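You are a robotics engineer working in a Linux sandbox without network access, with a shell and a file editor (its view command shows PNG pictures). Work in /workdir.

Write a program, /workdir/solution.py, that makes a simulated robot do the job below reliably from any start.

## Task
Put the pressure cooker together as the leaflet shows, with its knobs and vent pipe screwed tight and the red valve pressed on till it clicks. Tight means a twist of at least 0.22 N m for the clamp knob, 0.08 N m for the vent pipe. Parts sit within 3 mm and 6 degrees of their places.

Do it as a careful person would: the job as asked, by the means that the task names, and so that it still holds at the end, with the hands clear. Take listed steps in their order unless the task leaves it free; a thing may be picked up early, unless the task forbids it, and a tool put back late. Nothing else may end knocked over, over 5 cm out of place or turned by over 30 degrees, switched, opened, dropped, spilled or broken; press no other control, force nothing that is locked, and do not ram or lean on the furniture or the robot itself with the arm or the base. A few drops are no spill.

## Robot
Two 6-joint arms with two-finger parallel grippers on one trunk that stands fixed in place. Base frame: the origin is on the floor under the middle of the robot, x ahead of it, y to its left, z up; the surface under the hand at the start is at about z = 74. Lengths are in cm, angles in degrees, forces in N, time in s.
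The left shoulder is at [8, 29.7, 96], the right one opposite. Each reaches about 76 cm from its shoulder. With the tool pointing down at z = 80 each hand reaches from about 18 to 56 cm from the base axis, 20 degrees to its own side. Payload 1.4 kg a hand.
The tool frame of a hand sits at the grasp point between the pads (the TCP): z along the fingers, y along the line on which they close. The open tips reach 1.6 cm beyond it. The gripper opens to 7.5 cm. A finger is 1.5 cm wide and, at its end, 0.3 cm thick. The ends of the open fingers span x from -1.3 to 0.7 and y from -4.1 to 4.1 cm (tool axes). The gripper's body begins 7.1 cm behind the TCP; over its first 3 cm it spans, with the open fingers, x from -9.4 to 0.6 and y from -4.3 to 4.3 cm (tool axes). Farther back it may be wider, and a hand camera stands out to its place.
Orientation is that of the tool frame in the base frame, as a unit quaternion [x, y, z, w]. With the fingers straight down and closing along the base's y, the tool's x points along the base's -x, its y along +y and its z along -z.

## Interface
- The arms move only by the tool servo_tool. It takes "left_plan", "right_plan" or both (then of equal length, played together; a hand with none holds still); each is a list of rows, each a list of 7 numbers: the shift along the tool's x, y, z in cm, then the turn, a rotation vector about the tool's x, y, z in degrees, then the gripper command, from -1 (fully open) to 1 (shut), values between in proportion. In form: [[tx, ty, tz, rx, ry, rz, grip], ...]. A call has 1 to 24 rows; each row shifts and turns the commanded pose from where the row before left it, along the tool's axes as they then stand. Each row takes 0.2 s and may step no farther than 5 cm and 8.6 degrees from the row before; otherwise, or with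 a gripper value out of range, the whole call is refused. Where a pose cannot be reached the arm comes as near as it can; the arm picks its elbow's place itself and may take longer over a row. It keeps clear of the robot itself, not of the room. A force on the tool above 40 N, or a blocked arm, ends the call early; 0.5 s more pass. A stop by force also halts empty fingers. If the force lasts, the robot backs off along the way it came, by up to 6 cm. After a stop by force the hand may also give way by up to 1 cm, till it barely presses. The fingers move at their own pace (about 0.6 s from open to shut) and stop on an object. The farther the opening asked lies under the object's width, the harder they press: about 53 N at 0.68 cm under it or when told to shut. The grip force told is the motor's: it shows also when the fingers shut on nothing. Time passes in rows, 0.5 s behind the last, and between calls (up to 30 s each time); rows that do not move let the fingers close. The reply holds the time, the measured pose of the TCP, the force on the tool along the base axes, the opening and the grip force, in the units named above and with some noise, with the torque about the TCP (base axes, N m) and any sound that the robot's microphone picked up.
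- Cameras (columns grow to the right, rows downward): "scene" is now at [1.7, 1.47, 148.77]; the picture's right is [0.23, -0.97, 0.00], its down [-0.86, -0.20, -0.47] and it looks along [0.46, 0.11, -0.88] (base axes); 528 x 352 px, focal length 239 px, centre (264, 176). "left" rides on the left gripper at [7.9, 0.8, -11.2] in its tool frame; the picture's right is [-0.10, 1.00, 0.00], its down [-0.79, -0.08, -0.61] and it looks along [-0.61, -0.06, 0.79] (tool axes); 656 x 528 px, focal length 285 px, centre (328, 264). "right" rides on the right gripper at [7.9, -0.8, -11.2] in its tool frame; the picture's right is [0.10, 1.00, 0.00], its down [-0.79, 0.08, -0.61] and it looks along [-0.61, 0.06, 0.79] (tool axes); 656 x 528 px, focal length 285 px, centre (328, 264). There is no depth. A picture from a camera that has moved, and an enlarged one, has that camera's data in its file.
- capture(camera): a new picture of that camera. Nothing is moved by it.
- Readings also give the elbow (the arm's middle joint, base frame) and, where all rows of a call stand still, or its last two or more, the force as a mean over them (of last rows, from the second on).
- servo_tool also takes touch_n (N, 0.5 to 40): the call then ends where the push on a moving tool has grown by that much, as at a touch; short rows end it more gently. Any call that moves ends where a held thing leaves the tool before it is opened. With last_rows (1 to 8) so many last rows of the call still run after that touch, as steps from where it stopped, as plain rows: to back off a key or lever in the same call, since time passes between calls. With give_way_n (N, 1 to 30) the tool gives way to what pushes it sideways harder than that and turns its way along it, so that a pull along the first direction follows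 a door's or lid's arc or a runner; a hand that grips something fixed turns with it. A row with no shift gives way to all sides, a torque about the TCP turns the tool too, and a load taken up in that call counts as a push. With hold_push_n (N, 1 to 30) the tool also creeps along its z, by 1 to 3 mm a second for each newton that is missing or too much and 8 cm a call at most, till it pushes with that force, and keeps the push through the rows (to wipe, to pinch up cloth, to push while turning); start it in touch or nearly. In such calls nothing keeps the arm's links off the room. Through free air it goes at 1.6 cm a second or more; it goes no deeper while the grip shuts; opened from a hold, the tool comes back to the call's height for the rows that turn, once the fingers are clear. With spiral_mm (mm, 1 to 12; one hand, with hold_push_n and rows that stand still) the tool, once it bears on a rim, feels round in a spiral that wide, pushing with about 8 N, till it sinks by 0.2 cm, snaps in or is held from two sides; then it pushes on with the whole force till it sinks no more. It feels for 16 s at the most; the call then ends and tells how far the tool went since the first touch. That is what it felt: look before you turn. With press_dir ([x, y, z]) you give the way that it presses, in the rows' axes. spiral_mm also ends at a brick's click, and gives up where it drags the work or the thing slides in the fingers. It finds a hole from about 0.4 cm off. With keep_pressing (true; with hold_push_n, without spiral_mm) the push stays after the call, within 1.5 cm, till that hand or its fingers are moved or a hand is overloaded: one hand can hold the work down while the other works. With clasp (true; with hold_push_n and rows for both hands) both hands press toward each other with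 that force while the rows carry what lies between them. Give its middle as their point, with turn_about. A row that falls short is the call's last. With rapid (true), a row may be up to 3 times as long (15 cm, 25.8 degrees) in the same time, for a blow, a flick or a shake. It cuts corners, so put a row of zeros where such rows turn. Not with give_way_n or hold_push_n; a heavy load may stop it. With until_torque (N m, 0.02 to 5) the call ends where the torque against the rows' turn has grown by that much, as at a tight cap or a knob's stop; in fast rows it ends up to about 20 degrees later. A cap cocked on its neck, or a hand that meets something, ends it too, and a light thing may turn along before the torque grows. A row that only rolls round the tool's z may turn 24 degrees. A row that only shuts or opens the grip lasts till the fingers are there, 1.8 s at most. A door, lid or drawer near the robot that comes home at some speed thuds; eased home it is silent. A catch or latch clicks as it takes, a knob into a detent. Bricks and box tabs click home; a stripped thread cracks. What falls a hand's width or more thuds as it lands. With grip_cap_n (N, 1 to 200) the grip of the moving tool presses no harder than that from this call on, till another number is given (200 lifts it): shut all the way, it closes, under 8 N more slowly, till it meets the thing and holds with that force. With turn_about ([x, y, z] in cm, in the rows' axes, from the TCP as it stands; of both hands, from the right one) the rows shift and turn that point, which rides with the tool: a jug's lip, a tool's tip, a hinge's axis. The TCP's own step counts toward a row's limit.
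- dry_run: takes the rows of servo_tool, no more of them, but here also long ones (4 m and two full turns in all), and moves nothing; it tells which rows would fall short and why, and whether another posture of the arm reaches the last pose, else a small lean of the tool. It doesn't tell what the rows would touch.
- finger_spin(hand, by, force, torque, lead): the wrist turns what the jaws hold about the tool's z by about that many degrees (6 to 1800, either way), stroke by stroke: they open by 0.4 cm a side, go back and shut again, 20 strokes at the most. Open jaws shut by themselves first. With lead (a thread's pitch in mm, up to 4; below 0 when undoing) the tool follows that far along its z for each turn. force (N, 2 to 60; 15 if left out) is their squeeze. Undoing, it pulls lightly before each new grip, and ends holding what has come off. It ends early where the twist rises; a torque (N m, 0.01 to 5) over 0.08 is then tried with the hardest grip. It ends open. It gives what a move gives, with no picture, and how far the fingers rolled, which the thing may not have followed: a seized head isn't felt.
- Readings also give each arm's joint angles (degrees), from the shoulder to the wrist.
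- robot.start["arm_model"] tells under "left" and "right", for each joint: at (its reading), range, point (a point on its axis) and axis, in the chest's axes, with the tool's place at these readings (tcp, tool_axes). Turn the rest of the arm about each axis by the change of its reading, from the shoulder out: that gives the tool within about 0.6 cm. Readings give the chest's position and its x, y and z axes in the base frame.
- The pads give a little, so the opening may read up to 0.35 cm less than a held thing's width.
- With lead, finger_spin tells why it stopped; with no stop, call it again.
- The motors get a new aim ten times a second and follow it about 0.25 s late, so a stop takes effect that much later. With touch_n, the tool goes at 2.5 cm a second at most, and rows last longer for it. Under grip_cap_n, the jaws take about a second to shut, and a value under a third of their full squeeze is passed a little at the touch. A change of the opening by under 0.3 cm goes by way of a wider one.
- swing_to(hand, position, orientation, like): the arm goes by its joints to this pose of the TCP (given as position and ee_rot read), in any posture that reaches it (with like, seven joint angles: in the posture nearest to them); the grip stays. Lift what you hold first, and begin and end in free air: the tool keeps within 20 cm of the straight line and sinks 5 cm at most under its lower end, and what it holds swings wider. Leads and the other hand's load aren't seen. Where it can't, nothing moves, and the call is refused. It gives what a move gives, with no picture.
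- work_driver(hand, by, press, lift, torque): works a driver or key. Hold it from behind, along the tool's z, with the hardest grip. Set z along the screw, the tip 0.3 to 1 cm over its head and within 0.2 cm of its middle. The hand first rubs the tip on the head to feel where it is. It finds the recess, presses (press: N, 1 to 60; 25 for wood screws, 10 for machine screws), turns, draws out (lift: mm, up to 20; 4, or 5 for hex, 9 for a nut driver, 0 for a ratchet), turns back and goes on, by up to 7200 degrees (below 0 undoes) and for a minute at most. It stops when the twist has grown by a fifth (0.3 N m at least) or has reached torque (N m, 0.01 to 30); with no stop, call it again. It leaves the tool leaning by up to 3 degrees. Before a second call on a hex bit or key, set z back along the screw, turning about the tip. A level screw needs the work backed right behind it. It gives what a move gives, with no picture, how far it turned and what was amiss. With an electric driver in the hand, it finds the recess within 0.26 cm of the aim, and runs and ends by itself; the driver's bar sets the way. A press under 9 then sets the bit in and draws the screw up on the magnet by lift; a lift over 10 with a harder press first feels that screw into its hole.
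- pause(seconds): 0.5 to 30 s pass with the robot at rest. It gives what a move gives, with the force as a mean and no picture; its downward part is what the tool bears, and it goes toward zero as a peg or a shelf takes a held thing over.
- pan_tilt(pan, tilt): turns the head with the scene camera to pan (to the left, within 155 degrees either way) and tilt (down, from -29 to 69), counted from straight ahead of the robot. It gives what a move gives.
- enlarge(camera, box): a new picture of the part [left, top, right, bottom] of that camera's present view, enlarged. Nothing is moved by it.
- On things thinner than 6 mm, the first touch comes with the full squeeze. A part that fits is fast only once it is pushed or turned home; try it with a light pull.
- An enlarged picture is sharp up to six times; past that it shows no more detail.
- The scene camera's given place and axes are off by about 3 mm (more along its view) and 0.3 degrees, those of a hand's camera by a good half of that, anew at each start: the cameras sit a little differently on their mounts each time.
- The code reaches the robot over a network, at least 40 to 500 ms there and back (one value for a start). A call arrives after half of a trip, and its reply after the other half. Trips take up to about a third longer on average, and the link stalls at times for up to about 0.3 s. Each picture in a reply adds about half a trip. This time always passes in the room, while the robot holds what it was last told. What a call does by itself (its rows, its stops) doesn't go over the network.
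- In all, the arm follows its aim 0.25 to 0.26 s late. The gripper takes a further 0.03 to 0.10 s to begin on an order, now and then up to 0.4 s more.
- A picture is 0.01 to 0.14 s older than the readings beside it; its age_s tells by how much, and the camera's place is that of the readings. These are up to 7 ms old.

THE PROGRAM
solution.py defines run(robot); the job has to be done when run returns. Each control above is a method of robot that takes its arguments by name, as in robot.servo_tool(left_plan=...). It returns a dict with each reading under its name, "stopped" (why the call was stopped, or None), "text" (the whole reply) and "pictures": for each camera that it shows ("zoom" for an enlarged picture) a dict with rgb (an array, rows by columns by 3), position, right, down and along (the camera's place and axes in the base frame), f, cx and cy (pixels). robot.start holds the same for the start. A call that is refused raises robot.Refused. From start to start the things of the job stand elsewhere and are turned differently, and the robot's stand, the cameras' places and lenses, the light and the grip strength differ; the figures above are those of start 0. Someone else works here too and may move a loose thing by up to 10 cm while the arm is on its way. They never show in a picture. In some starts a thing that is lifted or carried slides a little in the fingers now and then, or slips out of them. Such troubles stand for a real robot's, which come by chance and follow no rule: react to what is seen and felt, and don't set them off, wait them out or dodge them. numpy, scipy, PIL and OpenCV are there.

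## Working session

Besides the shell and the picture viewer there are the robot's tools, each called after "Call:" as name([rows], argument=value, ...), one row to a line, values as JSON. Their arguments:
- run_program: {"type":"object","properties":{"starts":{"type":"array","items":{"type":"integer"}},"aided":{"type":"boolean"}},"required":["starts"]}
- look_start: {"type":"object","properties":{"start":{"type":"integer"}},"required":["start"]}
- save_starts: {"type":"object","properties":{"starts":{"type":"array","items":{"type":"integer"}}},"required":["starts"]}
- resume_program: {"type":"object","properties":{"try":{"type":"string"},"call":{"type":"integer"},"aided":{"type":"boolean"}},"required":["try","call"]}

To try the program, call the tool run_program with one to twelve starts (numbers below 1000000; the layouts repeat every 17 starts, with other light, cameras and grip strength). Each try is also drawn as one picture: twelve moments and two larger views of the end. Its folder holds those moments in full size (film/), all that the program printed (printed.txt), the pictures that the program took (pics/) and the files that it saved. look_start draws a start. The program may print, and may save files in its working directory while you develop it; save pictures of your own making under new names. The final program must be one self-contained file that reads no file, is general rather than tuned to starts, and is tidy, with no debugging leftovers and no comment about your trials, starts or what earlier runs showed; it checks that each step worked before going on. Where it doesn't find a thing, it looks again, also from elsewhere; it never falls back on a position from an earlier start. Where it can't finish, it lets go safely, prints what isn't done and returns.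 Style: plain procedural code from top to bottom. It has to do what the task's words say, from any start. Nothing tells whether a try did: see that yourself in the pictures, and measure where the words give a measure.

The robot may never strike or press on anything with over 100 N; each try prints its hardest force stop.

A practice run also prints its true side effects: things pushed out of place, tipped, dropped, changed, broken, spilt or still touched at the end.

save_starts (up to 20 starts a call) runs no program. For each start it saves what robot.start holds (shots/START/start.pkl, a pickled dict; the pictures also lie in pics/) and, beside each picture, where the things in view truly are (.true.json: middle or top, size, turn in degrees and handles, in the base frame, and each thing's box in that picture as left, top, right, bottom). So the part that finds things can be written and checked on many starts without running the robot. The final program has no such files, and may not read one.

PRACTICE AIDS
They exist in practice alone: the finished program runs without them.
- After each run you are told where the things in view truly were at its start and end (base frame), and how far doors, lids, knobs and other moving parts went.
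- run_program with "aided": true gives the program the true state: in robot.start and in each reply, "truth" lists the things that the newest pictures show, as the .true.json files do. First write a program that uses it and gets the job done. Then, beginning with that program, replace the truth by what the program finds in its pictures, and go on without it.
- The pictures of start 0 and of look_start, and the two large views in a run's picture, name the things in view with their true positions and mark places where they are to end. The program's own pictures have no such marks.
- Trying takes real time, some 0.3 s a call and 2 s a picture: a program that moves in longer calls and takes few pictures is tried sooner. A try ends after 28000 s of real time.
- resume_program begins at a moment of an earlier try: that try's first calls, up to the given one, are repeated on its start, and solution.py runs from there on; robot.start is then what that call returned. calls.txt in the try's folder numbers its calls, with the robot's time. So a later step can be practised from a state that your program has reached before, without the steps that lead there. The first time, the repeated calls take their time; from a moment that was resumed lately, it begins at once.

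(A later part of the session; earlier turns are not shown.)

```bash
cd /workdir; ls src; wc -l src/*.py; cat src/h_steps.py
```

```text
a_geom.py
b_models.py
c_vision.py
d_arm.py
dv.py
e_look.py
e_search.py
exp_base.py
f_hand.py
g_screw.py
h_steps.py
kin0.py
models_dev.py
y_dev.py
z_main.py
   105 src/a_geom.py
   167 src/b_models.py
   218 src/c_vision.py
   289 src/d_arm.py
    87 src/dv.py
   170 src/e_look.py
   308 src/e_search.py
    42 src/exp_base.py
   295 src/f_hand.py
   124 src/g_screw.py
   374 src/h_steps.py
    36 src/kin0.py
    28 src/models_dev.py
   109 src/y_dev.py
    30 src/z_main.py
  2382 total


# ---------------------------------------------------------------- bringing the pot within reach

def pot_way(job, goal):
    """Poses that the pot goes through on its way to the goal."""
    pot = job.things["pot"]
    way = goal - pot.pose[:3, 3]
    return [shifted(pot.pose, t * way) for t in np.linspace(0, 1, int(norm(way) / 2) + 2)]


def in_the_way(job, goal):
    """The loose things that the pot would come too near to; small ones need room for the hand."""
    pot, blocking = job.things["pot"], []
    for thing in job.things.values():
        if thing.found and thing.on is None and thing.kind not in ("board", "pot"):
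            skin, margin = apply(thing.pose, thing.shape.skin), 2.5
            if thing.kind in SMALL_KINDS:
                skin[:, 2], margin = BOARD_Z + HANDLE_Z, 4
            rooms = [distance_to(Thing("pot", T), skin).min() for T in pot_way(job, goal)]
            if min(rooms) < min(margin, rooms[0] - 0.2) and norm(thing.pose[:2, 3] - pot.pose[:2, 3]) > 8:
                blocking.append(thing)
    return blocking


def strain_at(job, place):
    """By how much the hands would have to stretch to work on a pot at that place."""
    left, right = job.arms["left"].foot, job.arms["right"].foot
    farthest = max(norm((place + offset - left)[:2]) for offset in ([0, -STUD_Y, 0], [PIN_X + 1, 0, 0]))
    return max(farthest - 53.5, 0) + max(norm((place - right)[:2]) - 55.5, 0)


def choose_pot_goal(job):
    """Where on the board both hands can work on the pot, with the least to clear out of its way."""
    start, middle = job.things["pot"].pose[:3, 3], job.things["board"].pose[:2, 3]
    half = BOARD_HALF - [8.2, 13]
    places = level_grid(middle - half, middle + half, start[2])[::5, ::5].reshape(-1, 3)
    best = (strain_at(job, start) - 1.5, start)
    for cost, place in sorted(((strain_at(job, p) + 0.05 * norm(p - start), p) for p in places), key=lambda c: c[0]):
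        if cost < best[0]:
            cost += sum(0.8 if t.kind in SMALL_KINDS else 99 for t in in_the_way(job, place))
            best = min(best, (cost, place), key=lambda c: c[0])
    return best[1]


def push_from_inside(job, way, depth):
    """Hooks the shut fingers inside the pot's rim and pushes what they meet along `way`.

    Gives the arm, and how far the fingers got beyond the first touch.
    """
    pot, forward = job.things["pot"], unit(way)
    arm = min(job.arms.values(), key=lambda a: max(norm(pot.pose[:3, 3] + s - a.foot) for s in (0, way)))
    set_gap(job, arm, 0)
    for height in (depth + 2.1, depth + 0.1):
        inside = pot.pose[:3, 3] + 4 * forward + (RING_SEAT + 1.6 - depth) * UP
        hooks = [tool_pose(inside, heading(inside + way / 2 - arm.foot), lean) for lean in LEANS[2:]]
        hook = next((T for T in hooks if min(joints_for(arm, shifted(T, s + 4.5 * UP))[1]
                                             for s in (0, way + 4 * forward)) > 0.5), hooks[-1])
        travel(job, arm, shifted(hook, height * UP))
        pot.doubt = 0.4
        if not look(job, arm, [pot]):
            raise Upset("the pot is not where it was")
    free = next((d for d in np.arange(0, 6, 0.05) if hand_room(job, shifted(hook, d * forward), 0) < 0.05), 3.5)
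    if settle(job, arm, hook, 0.3, touch_n=10):
        raise Upset("the fingers met the pot")
    end = shifted(hook, way + free * forward)
    if not move(job, arm, [end], 0.8):
        move(job, arm, [shifted(end, (end - hand_pose(job, arm))[:3, 3] * [1, 1, 0])], 0.8)
    gone = (hand_pose(job, arm)[:3, 3] - end[:3, 3] + way) * [1, 1, 0]
    back = shifted(hand_pose(job, arm), -2 * forward)
    move(job, arm, [back, shifted(back, 5 * UP)], 1.5)
    return arm, gone


def draw_pot(job):
    """Slides the pot over the board to its goal."""
    pot = job.things["pot"]
    arm, gone = push_from_inside(job, (job.pot_goal - pot.pose[:3, 3]) * [1, 1, 0], 2.4)
    put(job, pot, shifted(pot.pose, gone))
    pot.doubt = 0.8
    look(job, arm, [pot], overhead=around(pot))
    dev_report(job, ["pot"])  # DEV


def pot_within_reach(job):
    """Takes the next step towards having the pot where the hands can work; tells if it is there."""
    pot = job.things["pot"]
    job.pot_goal = choose_pot_goal(job)
    dev_note(job, "pot", pot.pose[:3, 3], "goal", job.pot_goal)  # DEV
    if norm(job.pot_goal - pot.pose[:3, 3]) < 1:
        return True
    blocking = in_the_way(job, job.pot_goal)
    if not blocking:
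        draw_pot(job)
    elif not any(set_aside(job, thing) for thing in blocking):
        raise Unfinished(f"the {blocking[0].kind} is in the pot's way")
    return False


# ---------------------------------------------------------------- putting parts on

def upright_at(seat, like):
    """The seat's pose, spun about its axis to come as near as it can to the pose `like`."""
    return shifted(turned(like, turn_onto(like[:3, 2], seat[:3, 2])), seat[:3, 3] - like[:3, 3])


def over_seat(job, name, height):
    """The pose for the held part at a height over its seat."""
    base, seat, _, _ = SEATS[name]
    goal = shifted(job.things[base].pose @ seat, height * UP)
    return goal if name == "lid" else upright_at(goal, job.things[name].pose)


def plan_carry(job, name):
    """The best way to take a part straight to its seat: ease, arm, grip and the part's pose there."""
    thing, (base, seat, clear, _) = job.things[name], SEATS[name]
    seat = shifted(job.things[base].pose @ seat, (name == "ring") * UP)
    leans = LEANS[1:6] if name == "valve" else LEANS
    plans = [(0, None, None, None)]
    for arm in arms_for(job, thing.pose[:3, 3], seat[:3, 3]):
        here = ease_table(job, arm, thing, thing.pose, leans=leans)
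        there = ease_table(job, arm, thing, seat, 0.5, leans, clear + 1.1)
        if name == "lid":
            i, j = np.unravel_index((here * there).argmax(), here.shape)
            k = i
        else:
            j = (here.max(0) * there.max(0)).argmax()
            i, k = here[:, j].argmax(), there[:, j].argmax()
        plans.append((here[i, j] * there[k, j], arm, grip_on(thing, SPINS[i], leans[j]),
                      job.things[base].pose @ SEATS[name][1] @ level_pose((0, 0, 0), SPINS[k] - SPINS[i])))
        dev_note(job, "plan", name, arm.side, round(here[i, j], 2), round(there[k, j], 2), "lean", leans[j], "yaw", round(spin_of(thing.pose @ plans[-1][2])), "to", round(spin_of(plans[-1][3] @ plans[-1][2])), "best there", round(there.max(), 2))  # DEV
        if plans[-1][0] > 0.3:
            break
    return max(plans, key=lambda plan: plan[0])


def look_at_work(job, arm, name):
    """Sees the held part and what it goes on, from the hand and from above.

    The ring hides so much of the rim that the pot is better known from earlier looks.
    """
    thing, pot, base = job.things[name], job.things["pot"], job.things[SEATS[name][0]]
    overhead = np.vstack([around(pot, 0), around(thing, 0)])
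    for doubt in (0.15, 0.7):
        base.doubt, thing.doubt = 0.06, doubt
        pot.doubt = 0.001 if name == "ring" and doubt < 0.5 else doubt
        if holds(job, arm, thing) and look(job, arm, [thing, pot], close_up_of(thing, 1.5), overhead,
                                           also=[base] * (base is not pot)):
            return
    raise Upset(f"the {name} or the pot is not where it should be")


def line_up(job, arm, name, height, within):
    """Holds the part at a height over its seat, by sight."""
    for attempt in range(6):
        goal = over_seat(job, name, height)
        miss = twist_between(goal, arm.held.pose)
        dev_note(job, "line_up", name, height, "miss", miss[:3], np.degrees(miss[3:]))  # DEV
        if attempt and norm(miss[:2]) < within + 0.01 * attempt and abs(miss[2]) < 0.3 and norm(miss[3:]) < 0.02:
            return
        settle(job, arm, goal @ inv(arm.hold), within, touch_n=8)
        look_at_work(job, arm, name)


def lower(job, arm, name, height):
    """Lowers the held part to a height over its seat, or till it bears on something."""
    stop = move(job, arm, [over_seat(job, name, height) @ inv(arm.hold)], 0.4, touch_n=8)
    lack = off_seat(job, name)[1] - height
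    if stop and lack > 0.45:
        move(job, arm, [shifted(hand_pose(job, arm), -lack * UP)], 0.4, touch_n=8)
    dev_note(job, "lowered", name, np.array(off_seat(job, name)), reading(job, arm, "wrist_force"))  # DEV


def lowest_height(job, arm, name):
    """How low the held part is taken; the fingers that hold the ring have to stay over the pot's lip."""
    if name == "ring":
        return max(0.2, LIP_HEIGHT - apply(inv(arm.hold), finger_points(0, 1))[:, 2].min())
    return 0.4 if name == "valve" else SEATS[name][3] - 0.1


def slip_over(job, arm, name):
    """Gets the held part over its stud, pin or rim and lowers it to where it rests."""
    clear = SEATS[name][2]
    for _ in range(4):
        line_up(job, arm, name, clear + 0.6, 0.22 if name == "basket" else 0.1)
        if name == "basket":
            line_up(job, arm, name, 0.8, 0.09)
        lowest = lowest_height(job, arm, name)
        lower(job, arm, name, lowest)
        beside, height, _ = off_seat(job, name)
        if (beside < 0.25 and height < lowest + 0.45) if name == "ring" else height < max(clear - 0.3, 0.78):
            return
        rise(job, arm, 1.2)
        look_at_work(job, arm, name)
    raise Upset(f"the {name} does not go on")


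def has_clicked(job):
    return any(sound in line for line in job.heard for sound in ("snap", "click"))


def press_home(job, arm):
    """Presses the gripped valve straight down till it clicks, or bears more than that should take."""
    start = hand_pose(job, arm)
    for depth in np.arange(0.3, 3.5, 0.3):
        if has_clicked(job) or reading(job, arm, "wrist_force")[2] > 26:
            break
        move(job, arm, [shifted(start, -depth * UP)], 0.3)
        dev_note(job, "press", round(depth, 1), reading(job, arm, "wrist_force"))  # DEV
    move(job, arm, [hand_pose(job, arm)])


def is_on(job, name):
    """Whether the part, as last seen, sits on its seat, or on the thread that leads down to it."""
    beside, height, lean = off_seat(job, name)
    _, _, clear, rest = SEATS[name]
    if rest:
        return beside < 0.35 and -0.3 < height < clear - 0.3 and lean < 12
    if name == "valve":
        return beside < 0.5 and height < 0.8 and lean < 20
    if name == "ring":
        return beside < 0.21 and height < 0.15 + 0.05 * job.shifts.count(name) and lean < 1.5
    yaw = wrap(heading(job.things["lid"].pose[:3, 0]) - heading(job.things["pot"].pose[:3, 0])) * (name == "lid")
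    return beside < 0.24 and abs(height) < 0.28 and abs(yaw) < 3 and lean < (5 if name == "weight" else 1.5)


def see_mounted(job, arm, name):
    """Looks at a part that has just been let go, and takes note of whether it is on."""
    thing, pot = job.things[name], job.things["pot"]
    thing.on, thing.doubt, pot.doubt = None, 0.3, 0.2
    seen = look(job, arm, [thing, pot], close_up_of(thing, 1.5), around(pot))
    dev_note(job, "mounted", name, seen, np.array(off_seat(job, name)), is_on(job, name)); dev_report(job, [thing.kind, "pot"])  # DEV
    if seen and is_on(job, name):
        thing.on = job.things[SEATS[name][0]]
    return thing.on is not None


def put_on(job, name):
    """Takes the next step towards having a part on its seat; tells whether it is there."""
    thing, (base, _, clear, rest) = job.things[name], SEATS[name]
    if thing.on is None and thing.kind in SMALL_KINDS and is_on(job, name):
        thing.on = job.things[base]
    if thing.on:
        return True
    use_grip(thing, GRIPS[thing.kind])
    if thing.kind in SMALL_KINDS and lean_of(thing.pose) > 3:
        thing.pose = thing.pose @ level_pose((0, 0, 0), heading(thing.pose[2, :2]))
    ease, arm, grip, seated = plan_carry(job, name)
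    if ease < 0.04 / (1 + 9 * job.shifts.count(name) * (lean_of(thing.pose) < 20)):
        job.shifts.append(name)
        neighbours = [t for t in job.things.values() if t.kind in SMALL_KINDS and t.on is None
                      and norm(t.pose[:3, 3] - thing.pose[:3, 3]) < thing.shape.size + 6]
        if any(set_aside(job, t) for t in dict.fromkeys([thing, *neighbours])):
            return False
        if ease <= 0:
            raise Unfinished(f"neither hand can take up the {name}")
        use_grip(thing, GRIPS[thing.kind])
    pick(job, arm, thing, grip)
    thing.wound, thing.snug, job.heard = 0.0, False, []
    travel(job, arm, shifted(seated, (clear + 1.6) * UP) @ inv(arm.hold))
    look_at_work(job, arm, name)
    slip_over(job, arm, name)
    if name == "valve":
        press_home(job, arm)
    let_go(job, arm)
    thing.pose = over_seat(job, name, rest)
    return see_mounted(job, arm, name)


# ---------------------------------------------------------------- the steps of the leaflet

def put_in_pot(job, name):
    return pot_within_reach(job) and put_on(job, name)


def lay_ring(job, name):
    """Lays the ring in; where it has come to lie on the lip, nudges it off that into its groove."""
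    ring, pot = job.things[name], job.things["pot"]
    beside, height, _ = off_seat(job, name)
    if ring.on or beside > 2 or abs(height) > 1.5:
        return put_in_pot(job, name)
    job.shifts.append(name)
    downhill = (pot.pose - ring.pose)[:3, 3] + RING_RADIUS * ring.pose[:3, 2]
    arm, _ = push_from_inside(job, unit(downhill * [1, 1, 0]) * (beside + 0.4), 0.5)
    ring.pose = over_seat(job, name, 0)
    return see_mounted(job, arm, name)


def run_knob_down(job, name):
    """Turns a knob most of the way down, so that tightening the other one does not tilt the lid."""
    if not put_on(job, name):
        return False
    screw(job, name, GRIPS["knob"], 4.3)
    return True


def tighten(job, name):
    """Screws a knob or the vent pipe tight."""
    thing = job.things[name]
    if not put_on(job, name):
        return False
    if not screw(job, name, GRIPS[thing.kind], MOST_TURNS[thing.kind], tighten=True):
        raise Unfinished(f"the {name} does not come tight")
    thing.pose = over_seat(job, name, 0)
    return True


def tighten_vent(job, name):
    """Runs the vent down by its thin pipe, where the fingers have room, and tightens it by its body."""
    if not put_on(job, name):
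        return False
    if job.things[name].wound < 360 * 3:
        screw(job, name, PIPE_GRIP, 4.2)
    job.things[name].snug = True
    return tighten(job, name)


def fit_valve(job, name):
    """Puts the valve on; grips and presses it again if it has not clicked or sits askew."""
    if not put_on(job, name):
        return False
    valve = job.things[name]
    for attempt in range(5):
        _, height, lean = off_seat(job, name)
        if lean < 4.5 and (height < 0.42 if has_clicked(job) else attempt and height < 0.25):
            return True
        use_grip(valve, GRIPS["valve"])
        arm, tool_lean, first, last = come_over(job, valve)
        take_hold(job, arm, valve, (first, last)[attempt % 2], tool_lean)
        job.heard = job.heard if height < 0.42 else []
        press_home(job, arm)
        let_go(job, arm)
        if not see_mounted(job, arm, name):
            return False
    raise Unfinished("the valve does not sit straight")


def carry_out(job, step, names, rounds=14):
    """Repeats a step with the named parts, each time after a fresh survey, till it has worked."""
    job.doubted, trouble = [], "it would not work"
    for _ in range(rounds):
        try:
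            free_hands(job)
            survey(job, [job.things[name] for name in ("pot", *names)])
            for name in ("pot", *names):
                if not job.things[name].found:
                    raise Unfinished(f"the {name} is nowhere to be seen")
            dev_checkpoint(job, DEV.calls)  # DEV
            if step(job, *names):
                return
        except (Upset, job.robot.Refused) as upset:
            trouble = str(upset)
            print(f"Trying again: {trouble}.")
            dev_note(job, "Trying again:", trouble)  # DEV
            for arm in job.arms.values():
                arm.spread = arm.spread + np.diag((0.3 * ERROR_SPREAD) ** 2)
    raise Unfinished(trouble)


STEPS = [
    ("basket put in", put_in_pot, "basket"),
    ("ring laid in", lay_ring, "ring"),
    ("lid put on", put_in_pot, "lid"),
    ("left knob put on", put_on, "left knob"),
    ("right knob put on", put_on, "right knob"),
    ("left knob run down", run_knob_down, "left knob"),
    ("right knob tightened", tighten, "right knob"),
    ("left knob tightened", tighten, "left knob"),
    ("right knob tried again", tighten, "right knob"),
    ("vent pipe put on", put_on, "vent pipe"),
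    ("vent pipe tightened", tighten_vent, "vent pipe"),
    ("valve pressed on", fit_valve, "valve"),
    ("weight put on", put_on, "weight"),
]
```

```bash
cd /workdir; cat src/g_screw.py src/z_main.py src/y_dev.py; cat build.py
```

```text
# ---------------------------------------------------------------- screwing

# The twist (N m) at which a fast stroke ends, the same for the weak grip on the thin pipe, and
# the reading, which includes the wrist's own friction, at which a part is tight.
SNUG_TWIST, PIPE_TWIST = 0.25, 0.12
TIGHT_TWIST = dict(knob=0.35, vent=0.26)
MOST_TURNS = dict(knob=12, vent=7)


def off_seat(job, name):
    """How far a part is beside its seat's axis, how high over the seat, and how much it leans."""
    base, seat, _, _ = SEATS[name]
    relative = inv(job.things[base].pose @ seat) @ job.things[name].pose
    return norm(relative[:2, 3]), relative[2, 3], lean_of(relative)


def best_stroke(job, arm, thing):
    """The longest clockwise stroke that the arm has room for: its worth, lean, first and last spin."""
    table = ease_table(job, arm, thing, pose(thing.pose[:3, 3]), 0.5, rise=2.0)
    strokes = [(-999, 0, 0, 0)]
    for j, lean in enumerate(LEANS):
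        free = np.flatnonzero(table[:, j] > 0.02)
        for run in np.split(free, np.flatnonzero(np.diff(free) > 1) + 1):
            if len(run) > 2:
                middle, half = SPINS[run].mean(), min(np.ptp(SPINS[run]), 180) / 2
                strokes.append((2 * half - 2 * lean, lean, middle + half, middle - half))
    return max(strokes)


def look_on_stud(job, arm, thing):
    """Sees a mounted part and the pot; one that is twice missed there, and not screwed on, is off."""
    pot = job.things["pot"]
    for doubt, close_up in ((0.25, None), (0.8, around(thing, 1.5))):
        thing.doubt, pot.doubt = 0.5 * doubt, doubt
        if look(job, arm, [thing, pot], close_up):
            return
    if borne_out([pot]) and thing.wound < 360 * 1.5:
        if thing in job.doubted:
            thing.on = None
        job.doubted.append(thing)
    raise Upset(f"the {thing.kind} is not to be seen in its place")


def come_over(job, thing):
    """Brings the open fingers of the handier arm down round a mounted part; gives arm and stroke."""
    _, lean, first, last, side = max((*best_stroke(job, arm, thing), arm.side) for arm in job.arms.values())
    if first == last:
        raise Unfinished(f"neither hand can get at the {thing.kind}")
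    arm, grip = job.arms[side], grip_on(thing, (first + last) / 2, lean)
    dev_note(job, "come_over", thing.kind, side, lean, first, last)  # DEV
    for other in job.arms.values():
        if other is not arm:
            park(job, other)
    set_gap(job, arm, opening_for(thing, 0.5))
    travel(job, arm, raised(arm, pose(thing.pose[:3, 3]) @ grip, thing.pose[2, 3] + thing.grip_height + 4.5))
    for height in (3, 0):
        look_on_stud(job, arm, thing)
        if settle(job, arm, pose(thing.pose[:3, 3] + height * UP) @ grip, 0.15, touch_n=10):
            raise Upset(f"the fingers met something by the {thing.kind}")
    return arm, lean, first, last


def take_hold(job, arm, thing, spin, lean):
    """Swings the open fingers round a mounted part to a spin, looks, and shuts them on it."""
    was = spin_of(hand_pose(job, arm))
    spins = np.linspace(was, spin, int(abs(spin - was) / 8) + 2)
    move(job, arm, [pose(thing.pose[:3, 3]) @ grip_on(thing, s, lean) for s in spins])
    look_on_stud(job, arm, thing)
    learn_droop(job, arm)
    settle(job, arm, pose(thing.pose[:3, 3]) @ grip_on(thing, spin, lean), within=0.2)
    set_gap(job, arm, 0)
    if not holds(job, arm, thing):
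        raise Upset(f"the fingers missed the {thing.kind}")


def turn(job, arm, about, angle, shift, **options):
    """Turns the hand about an upright axis, shifting it on the way."""
    start = hand_pose(job, arm)
    parts = np.linspace(0, 1, int(abs(angle) / 8) + 2)[1:]
    return move(job, arm, [shifted(turned(start, t * angle * UP, about), t * shift) for t in parts], **options)


def creep_tight(job, arm, thing, most):
    """Turns on by small steps, feeling the twist after each; tells whether the part came tight."""
    start, axis, wanted = hand_pose(job, arm), thing.pose[:3, 3], TIGHT_TWIST[thing.kind]
    angle, twist, hard_steps = 0, 0.0, 0
    while angle < most and hard_steps < 2:
        angle += 6 if angle and twist < wanted - 0.15 else 3
        move(job, arm, [turned(start, -angle * UP, axis)], dwell=3)
        twist = reading(job, arm, "wrist_torque")[2]
        dev_note(job, "creep", angle, twist)  # DEV
        hard_steps += int(twist >= wanted) + int(twist >= wanted + 0.07)
    return hard_steps > 1


def screw(job, name, grip, turns, tighten=False):
    """Turns a part clockwise stroke by stroke till it has been wound by `turns` or comes snug.

    With `tighten` it goes on from there; tells whether the part came tight, or else snug.
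    """
    thing = job.things[name]
    use_grip(thing, grip)
    arm, lean, first, last = come_over(job, thing)
    home, done = thing.pose[:3, 3].copy(), False
    while not done and thing.wound < 360 * turns:
        take_hold(job, arm, thing, first, lean)
        dev_screw(job, name)  # DEV
        start = spin_of(hand_pose(job, arm))
        if tighten and thing.snug and off_seat(job, name)[1] < 0.35:
            done = thing.snug = creep_tight(job, arm, thing, min(first - last, 75))
        else:
            back = (home - thing.pose[:3, 3]) * [1, 1, 0]
            thing.snug = bool(turn(job, arm, thing.pose[:3, 3], last - first, back - 0.1 * UP,
                                   until_torque=PIPE_TWIST if grip is PIPE_GRIP else SNUG_TWIST))
            done = thing.snug and not tighten
            if not thing.snug:
                put(job, job.things["pot"], shifted(job.things["pot"].pose, back))
        thing.wound += start - spin_of(hand_pose(job, arm))
        set_gap(job, arm, opening_for(thing, 0.5))
    rise(job, arm, 4.5)
    learn_droop(job, arm)
    return done


def run(robot):
    robot = DevRobot(robot)  # DEV
    job = SimpleNamespace(robot=robot, now=robot.start, things={}, heard=[], shifts=[], doubted=[], tried=[])
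    job.todo = [title for title, *_ in STEPS]
    if robot.start["time_s"] > 0.5: job = dev_resume(robot)  # DEV
    try:
        if not job.things:  # DEV
            job.arms = {side: make_arm(robot.start, side) for side in ("left", "right")}  # DEV
            get_bearings(job)  # DEV
        #F job.arms = {side: make_arm(robot.start, side) for side in ("left", "right")}
        #F get_bearings(job)
        for title, step, *names in STEPS:
            if title not in job.todo: continue  # DEV
            carry_out(job, step, names)
            job.todo.remove(title)
            dev_note(job, "DONE", title)  # DEV
            if "lid" in names:
                del job.things["basket"], job.things["ring"]
        print("The cooker is assembled.")
    except (Unfinished, Upset, robot.Refused) as trouble:
        print(f"Stopped: {trouble}. Not done: {', '.join(job.todo)}.")
    try:
        free_hands(job)
        for arm in job.arms.values():
            park(job, arm)
    except (Upset, robot.Refused) as trouble:
        print(f"The hands could not be taken clear: {trouble}.")
    dev_final(job)  # DEV


# ---- development aids (not in the final program)
import os, pickle, time, copy
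np.set_printoptions(precision=2, suppress=True, linewidth=170)
DEV = SimpleNamespace(calls=0, looks=0, t0=time.time(), verbose=False, keep=False)

def dev_count(job): DEV.calls += 1
def dev_note(job, *words):
    with open('log.txt', 'a') as f: print(f"[{DEV.calls} {job.now['time_s']:.0f}s]", *words, file=f)
def dev_call(job, arm, rows):
    DEV.calls += 1
    extra = [l for l in job.now['text'].split('\n') if not l.startswith(('left_', 'right_', 'time_s', 'chest', 'head pan', 'left joints', 'right joints'))]
    extra = [e for e in extra if not e.startswith('stops so far')]
    if job.now['stopped'] or extra or DEV.verbose or norm(reading(job, arm, 'wrist_force')) > 7:
        dev_note(job, 'call', len(rows), hand_pose(job, arm)[:3, 3], 'F', reading(job, arm, 'wrist_force'), 'T', reading(job, arm, 'wrist_torque'), 'gap', gap_of(job, arm), (job.now['stopped'] or '')[:75], [e[10:24] + e[60:150] if 'reach' in e else e[:90] for e in extra if not e.startswith('stopped')] or '')
def dev_overlay(v, things, s=1):
    im = cv2.resize((255 * (v.rgb / 255.) ** .7).astype(np.uint8), None, fx=s, fy=s, interpolation=cv2.INTER_CUBIC)
    edge = cv2.resize(cv2.morphologyEx(v.hidden, cv2.MORPH_GRADIENT, np.ones((2, 2), np.uint8)), im.shape[1::-1], interpolation=cv2.INTER_NEAREST); im[edge > 0] = (90, 120, 255)
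    for t in things:
        for u in project(v, visible_edges(v, t, things)[0]) * s:
            cv2.circle(im, (int((u[0] - .5) * 16), int((u[1] - .5) * 16)), 12, (0, 255, 0) if t.score > LEAST_SCORE else (255, 0, 255), -1, cv2.LINE_AA, 4)
    return im
def dev_save(name, ims):
    os.makedirs('looks', exist_ok=True)
    cv2.imwrite(f'looks/{DEV.calls:04d}_{name}.jpg', np.hstack(ims)[..., ::-1], [cv2.IMWRITE_JPEG_QUALITY, 85])
def dev_truth(job):
    out = {}
    for o in job.now.get('truth') or []:
        out.setdefault({'pot': 'pot', 'basket': 'basket', 'ring': 'ring', 'lid': 'lid', 'weight': 'weight', 'knob': 'knob', 'pipe': 'vent', 'valve': 'valve', 'board': 'board'}.get(o['name'].split()[-1], 'x'), []).append(o)
    return out
def dev_look(job, arm, views, things, before, everything, found):
    tries, poses = DEV.fit
    now = [m.pose for m in views + things]
    for m, p in zip(views + things, poses): m.pose = p
    moved = {id(t): t.pose[:3, 3] - b[:3, 3] for t, b in zip(everything, before[len(views):])}
    T = views[0].pose @ inv(arm.camera); B = before[0] @ inv(arm.camera)
    dev_note(job, 'look', 'OK' if found else 'FAIL', tries, 'hand', T[:3, 3] - B[:3, 3], rotvec(T @ inv(B)), ' '.join(f"{t.kind}:{t.score:.2f}/{t.seen}" + (f"({norm(moved[id(t)]):.2f})" if norm(moved[id(t)]) > .1 else '') for t in things if t.seen), 'pot', *[(round(float(t.pose[0, 3]), 2), round(float(t.pose[1, 3]), 2), round(heading(t.pose[:3, 0]), 1)) for t in things if t.kind == 'pot'])
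    ims = [dev_overlay(v, things, 1)[::-1, ::-1] if v.size[1] > 400 else dev_overlay(v, things, 1.5) for v in views]
    dev_save(arm.side, [np.pad(i, ((0, max(0, 528 - len(i))), (0, 0), (0, 0)))[:528] for i in ims])
    if DEV.keep:
        pickle.dump(([(cv2.imencode('.jpg', v.rgb, [cv2.IMWRITE_JPEG_QUALITY, 97])[1], v.pose, v.f, v.centre, cv2.imencode('.png', v.hidden)[1], v.fine) for v in views], [(t.kind, t.pose, t in things, t is arm.held) for t in everything], job.now.get('truth'), T), open(f'looks/{DEV.calls:04d}.pkl', 'wb'))
    for m, p in zip(views + things, now): m.pose = p
def dev_report(job, kinds):
    tr = dev_truth(job)
    for t in job.things.values():
        if t.kind in kinds and t.kind in tr:
            c = apply(t.pose, [0, 0, t.shape.skin[:, 2].max() / 2]); o = min(tr[t.kind], key=lambda o: norm(c - o['centre']))
            dev_note(job, '  TRUTH', t.kind, o['centre'], 'yaw', o['yaw'], 'tilt', o['tilt'], '| mine', c, round(heading(t.pose[:3, 0]) - 90, 1), round(lean_of(t.pose), 1))
class DevP(pickle.Pickler):
    def reducer_override(self, o):
        if isinstance(o, Thing): return (SimpleNamespace, (), dict(vars(o), shape=None))
        return NotImplemented
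def dev_checkpoint(job, name):
    dev_note(job, '=== CHECKPOINT', name)
    state = {k: v for k, v in vars(job).items() if k not in ('robot', 'now')}
    with open(f'cp_{name}.pkl', 'wb') as f: DevP(f).dump((DEV.calls, state))
class DevRobot:
    def __init__(s, robot): s.robot, s.start, s.Refused = robot, robot.start, robot.Refused; DEV.spent = {}
    def __getattr__(s, name):
        def call(**k):
            t = time.time(); out = getattr(s.robot, name)(**k)
            n, total = DEV.spent.get(name, (0, 0)); DEV.spent[name] = (n + 1, round(total + time.time() - t, 1))
            return out
        return call
def dev_resume(robot):
    if robot.start['time_s'] < 0.5: return None
    DEV.calls, state = pickle.load(open(open('/workdir/resume.txt').read().strip(), 'rb'))
    job = SimpleNamespace(robot=robot, now=robot.start, **state)
    new = {}
    for n, t in job.things.items():
        new[id(t)] = T = Thing(t.kind, t.pose); vars(T).update({k: v for k, v in vars(t).items() if k != 'shape'}); T._old = t; job.things[n] = T
    for t in job.things.values(): t.on = new.get(id(t.on)); del t._old
    job.doubted = []
    for a in job.arms.values(): a.held = new.get(id(a.held))
    return job
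def dev_scene(job):
    job.now = {**job.now, **job.robot.capture(camera="scene")}; dev_count(job)
    job.things = dev_things(job)
    job.scene = make_view(job.now['pictures']['scene'])
    T = list(job.things.values())
    views = [scene_view(job, around(t)) for t in T if t.kind in ('pot', 'ring', 'lid')] + [job.scene]
    fit_edges(views, T, [freedom(views, [.5] * 3, [.4] * 3)], (10, 7, 5, 3.5, 2.5, 1.8, 1.3))
    dev_save('scene', [dev_overlay(v, T) for v in views])
def dev_things(job):
    things = {}
    for kind, L in dev_truth(job).items():
        for k, o in enumerate(L):
            if kind == 'x': continue
            z = BOARD_Z if kind == 'board' else o['foot_top_z'][0]
            things[kind + (str(k) if kind == 'knob' else '')] = Thing(kind, level_pose([*o['centre'][:2], z], (o['yaw'] + 90) * (kind in ('pot', 'lid', 'board'))))
    if 'board' not in things: things['board'] = Thing('board', shifted(things['pot'].pose, [-2, -2, 0]))
    return things
def dev_screw(job, name):
    t = job.things[name]; pot = job.things['pot']; tr = dev_truth(job)
    o = min(tr.get(t.kind, [None]), key=lambda o: o and norm(t.pose[:3, 3] - o['centre'])); p = tr.get('pot', [None])[0]
    dev_note(job, f'stroke {name} {t.wound:.0f} off', np.array(off_seat(job, name)), 'pot', pot.pose[:2, 3], round(heading(pot.pose[:3, 0]), 1), *(['TRUE', o['foot_top_z'][0], 'tilt', o['tilt'], 'rel yaw', wrap(o['yaw'] - p['yaw'])] if o and p else []))
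def dev_survey(job, views):
    T = [t for t in job.things.values() if t.found]
    dev_note(job, 'SURVEY', ' '.join(f"{n}:" + (f"{t.pose[0, 3]:.1f},{t.pose[1, 3]:.1f},{t.pose[2, 3]:.1f}" + (f"/{lean_of(t.pose):.0f}" if lean_of(t.pose) > 3 else '') + (f"y{heading(t.pose[:3, 0]):.0f}" if t.kind in ('pot', 'lid') else '') if t.found else 'MISSING') for n, t in job.things.items() if t.on is None))
    dev_save('survey', [dev_overlay(v, T) for v in views[::-1]])
    if getattr(DEV, 'cands', None): dev_save('cands', [np.pad(c, ((0, 220 - len(c)), (0, 0), (0, 0))) for c in DEV.cands]); DEV.cands = []
def dev_final(job):
    job.now = {**job.now, **job.robot.capture(camera='scene')}
    dev_note(job, 'FINAL', [(o['name'].split()[-1], o['centre'], o['yaw'], o['tilt']) for o in job.now.get('truth') or [] if o['centre'][0] < 75 and abs(o['centre'][1]) < 65], 'real', round(time.time() - DEV.t0), 'cpu', round(time.process_time()), getattr(DEV, 'spent', ''))
def dev_found(job, view, place, trials, merits):
    dev_note(job, 'cand', place[:2], ' | '.join(f"{t.kind} {m:.0f} {t.score:.2f}/{t.seen} tilt {lean_of(t.pose):.0f} margin {t.rival:.0f}" for t, m in zip(trials, merits)))
    t = trials[np.argmax(merits)]; c = np.clip(project(view, place), 60, view.size - 60).astype(int)
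    DEV.cands = getattr(DEV, 'cands', []) + [dev_overlay(view, [t], 2)[2 * c[1] - 110:2 * c[1] + 110, 2 * c[0] - 110:2 * c[0] + 110]]
import glob,sys,re
final='--final' in sys.argv
main=[a for a in sys.argv[1:] if a.endswith('.py')]
files=sorted(glob.glob('/workdir/src/[a-x]_*.py'))+([] if final else ['/workdir/src/y_dev.py'])+(main or ['/workdir/src/z_main.py'])
s=''.join(open(f).read() for f in files)
if final: s=''.join(l.replace('#F ','') for l in s.splitlines(True) if not l.rstrip().endswith('# DEV'))
compile(s,'solution.py','exec')
open('/workdir/solution.py' if '--lib' not in sys.argv else '/workdir/lib.py','w').write(s)
print(len(s.splitlines()),'lines')
```

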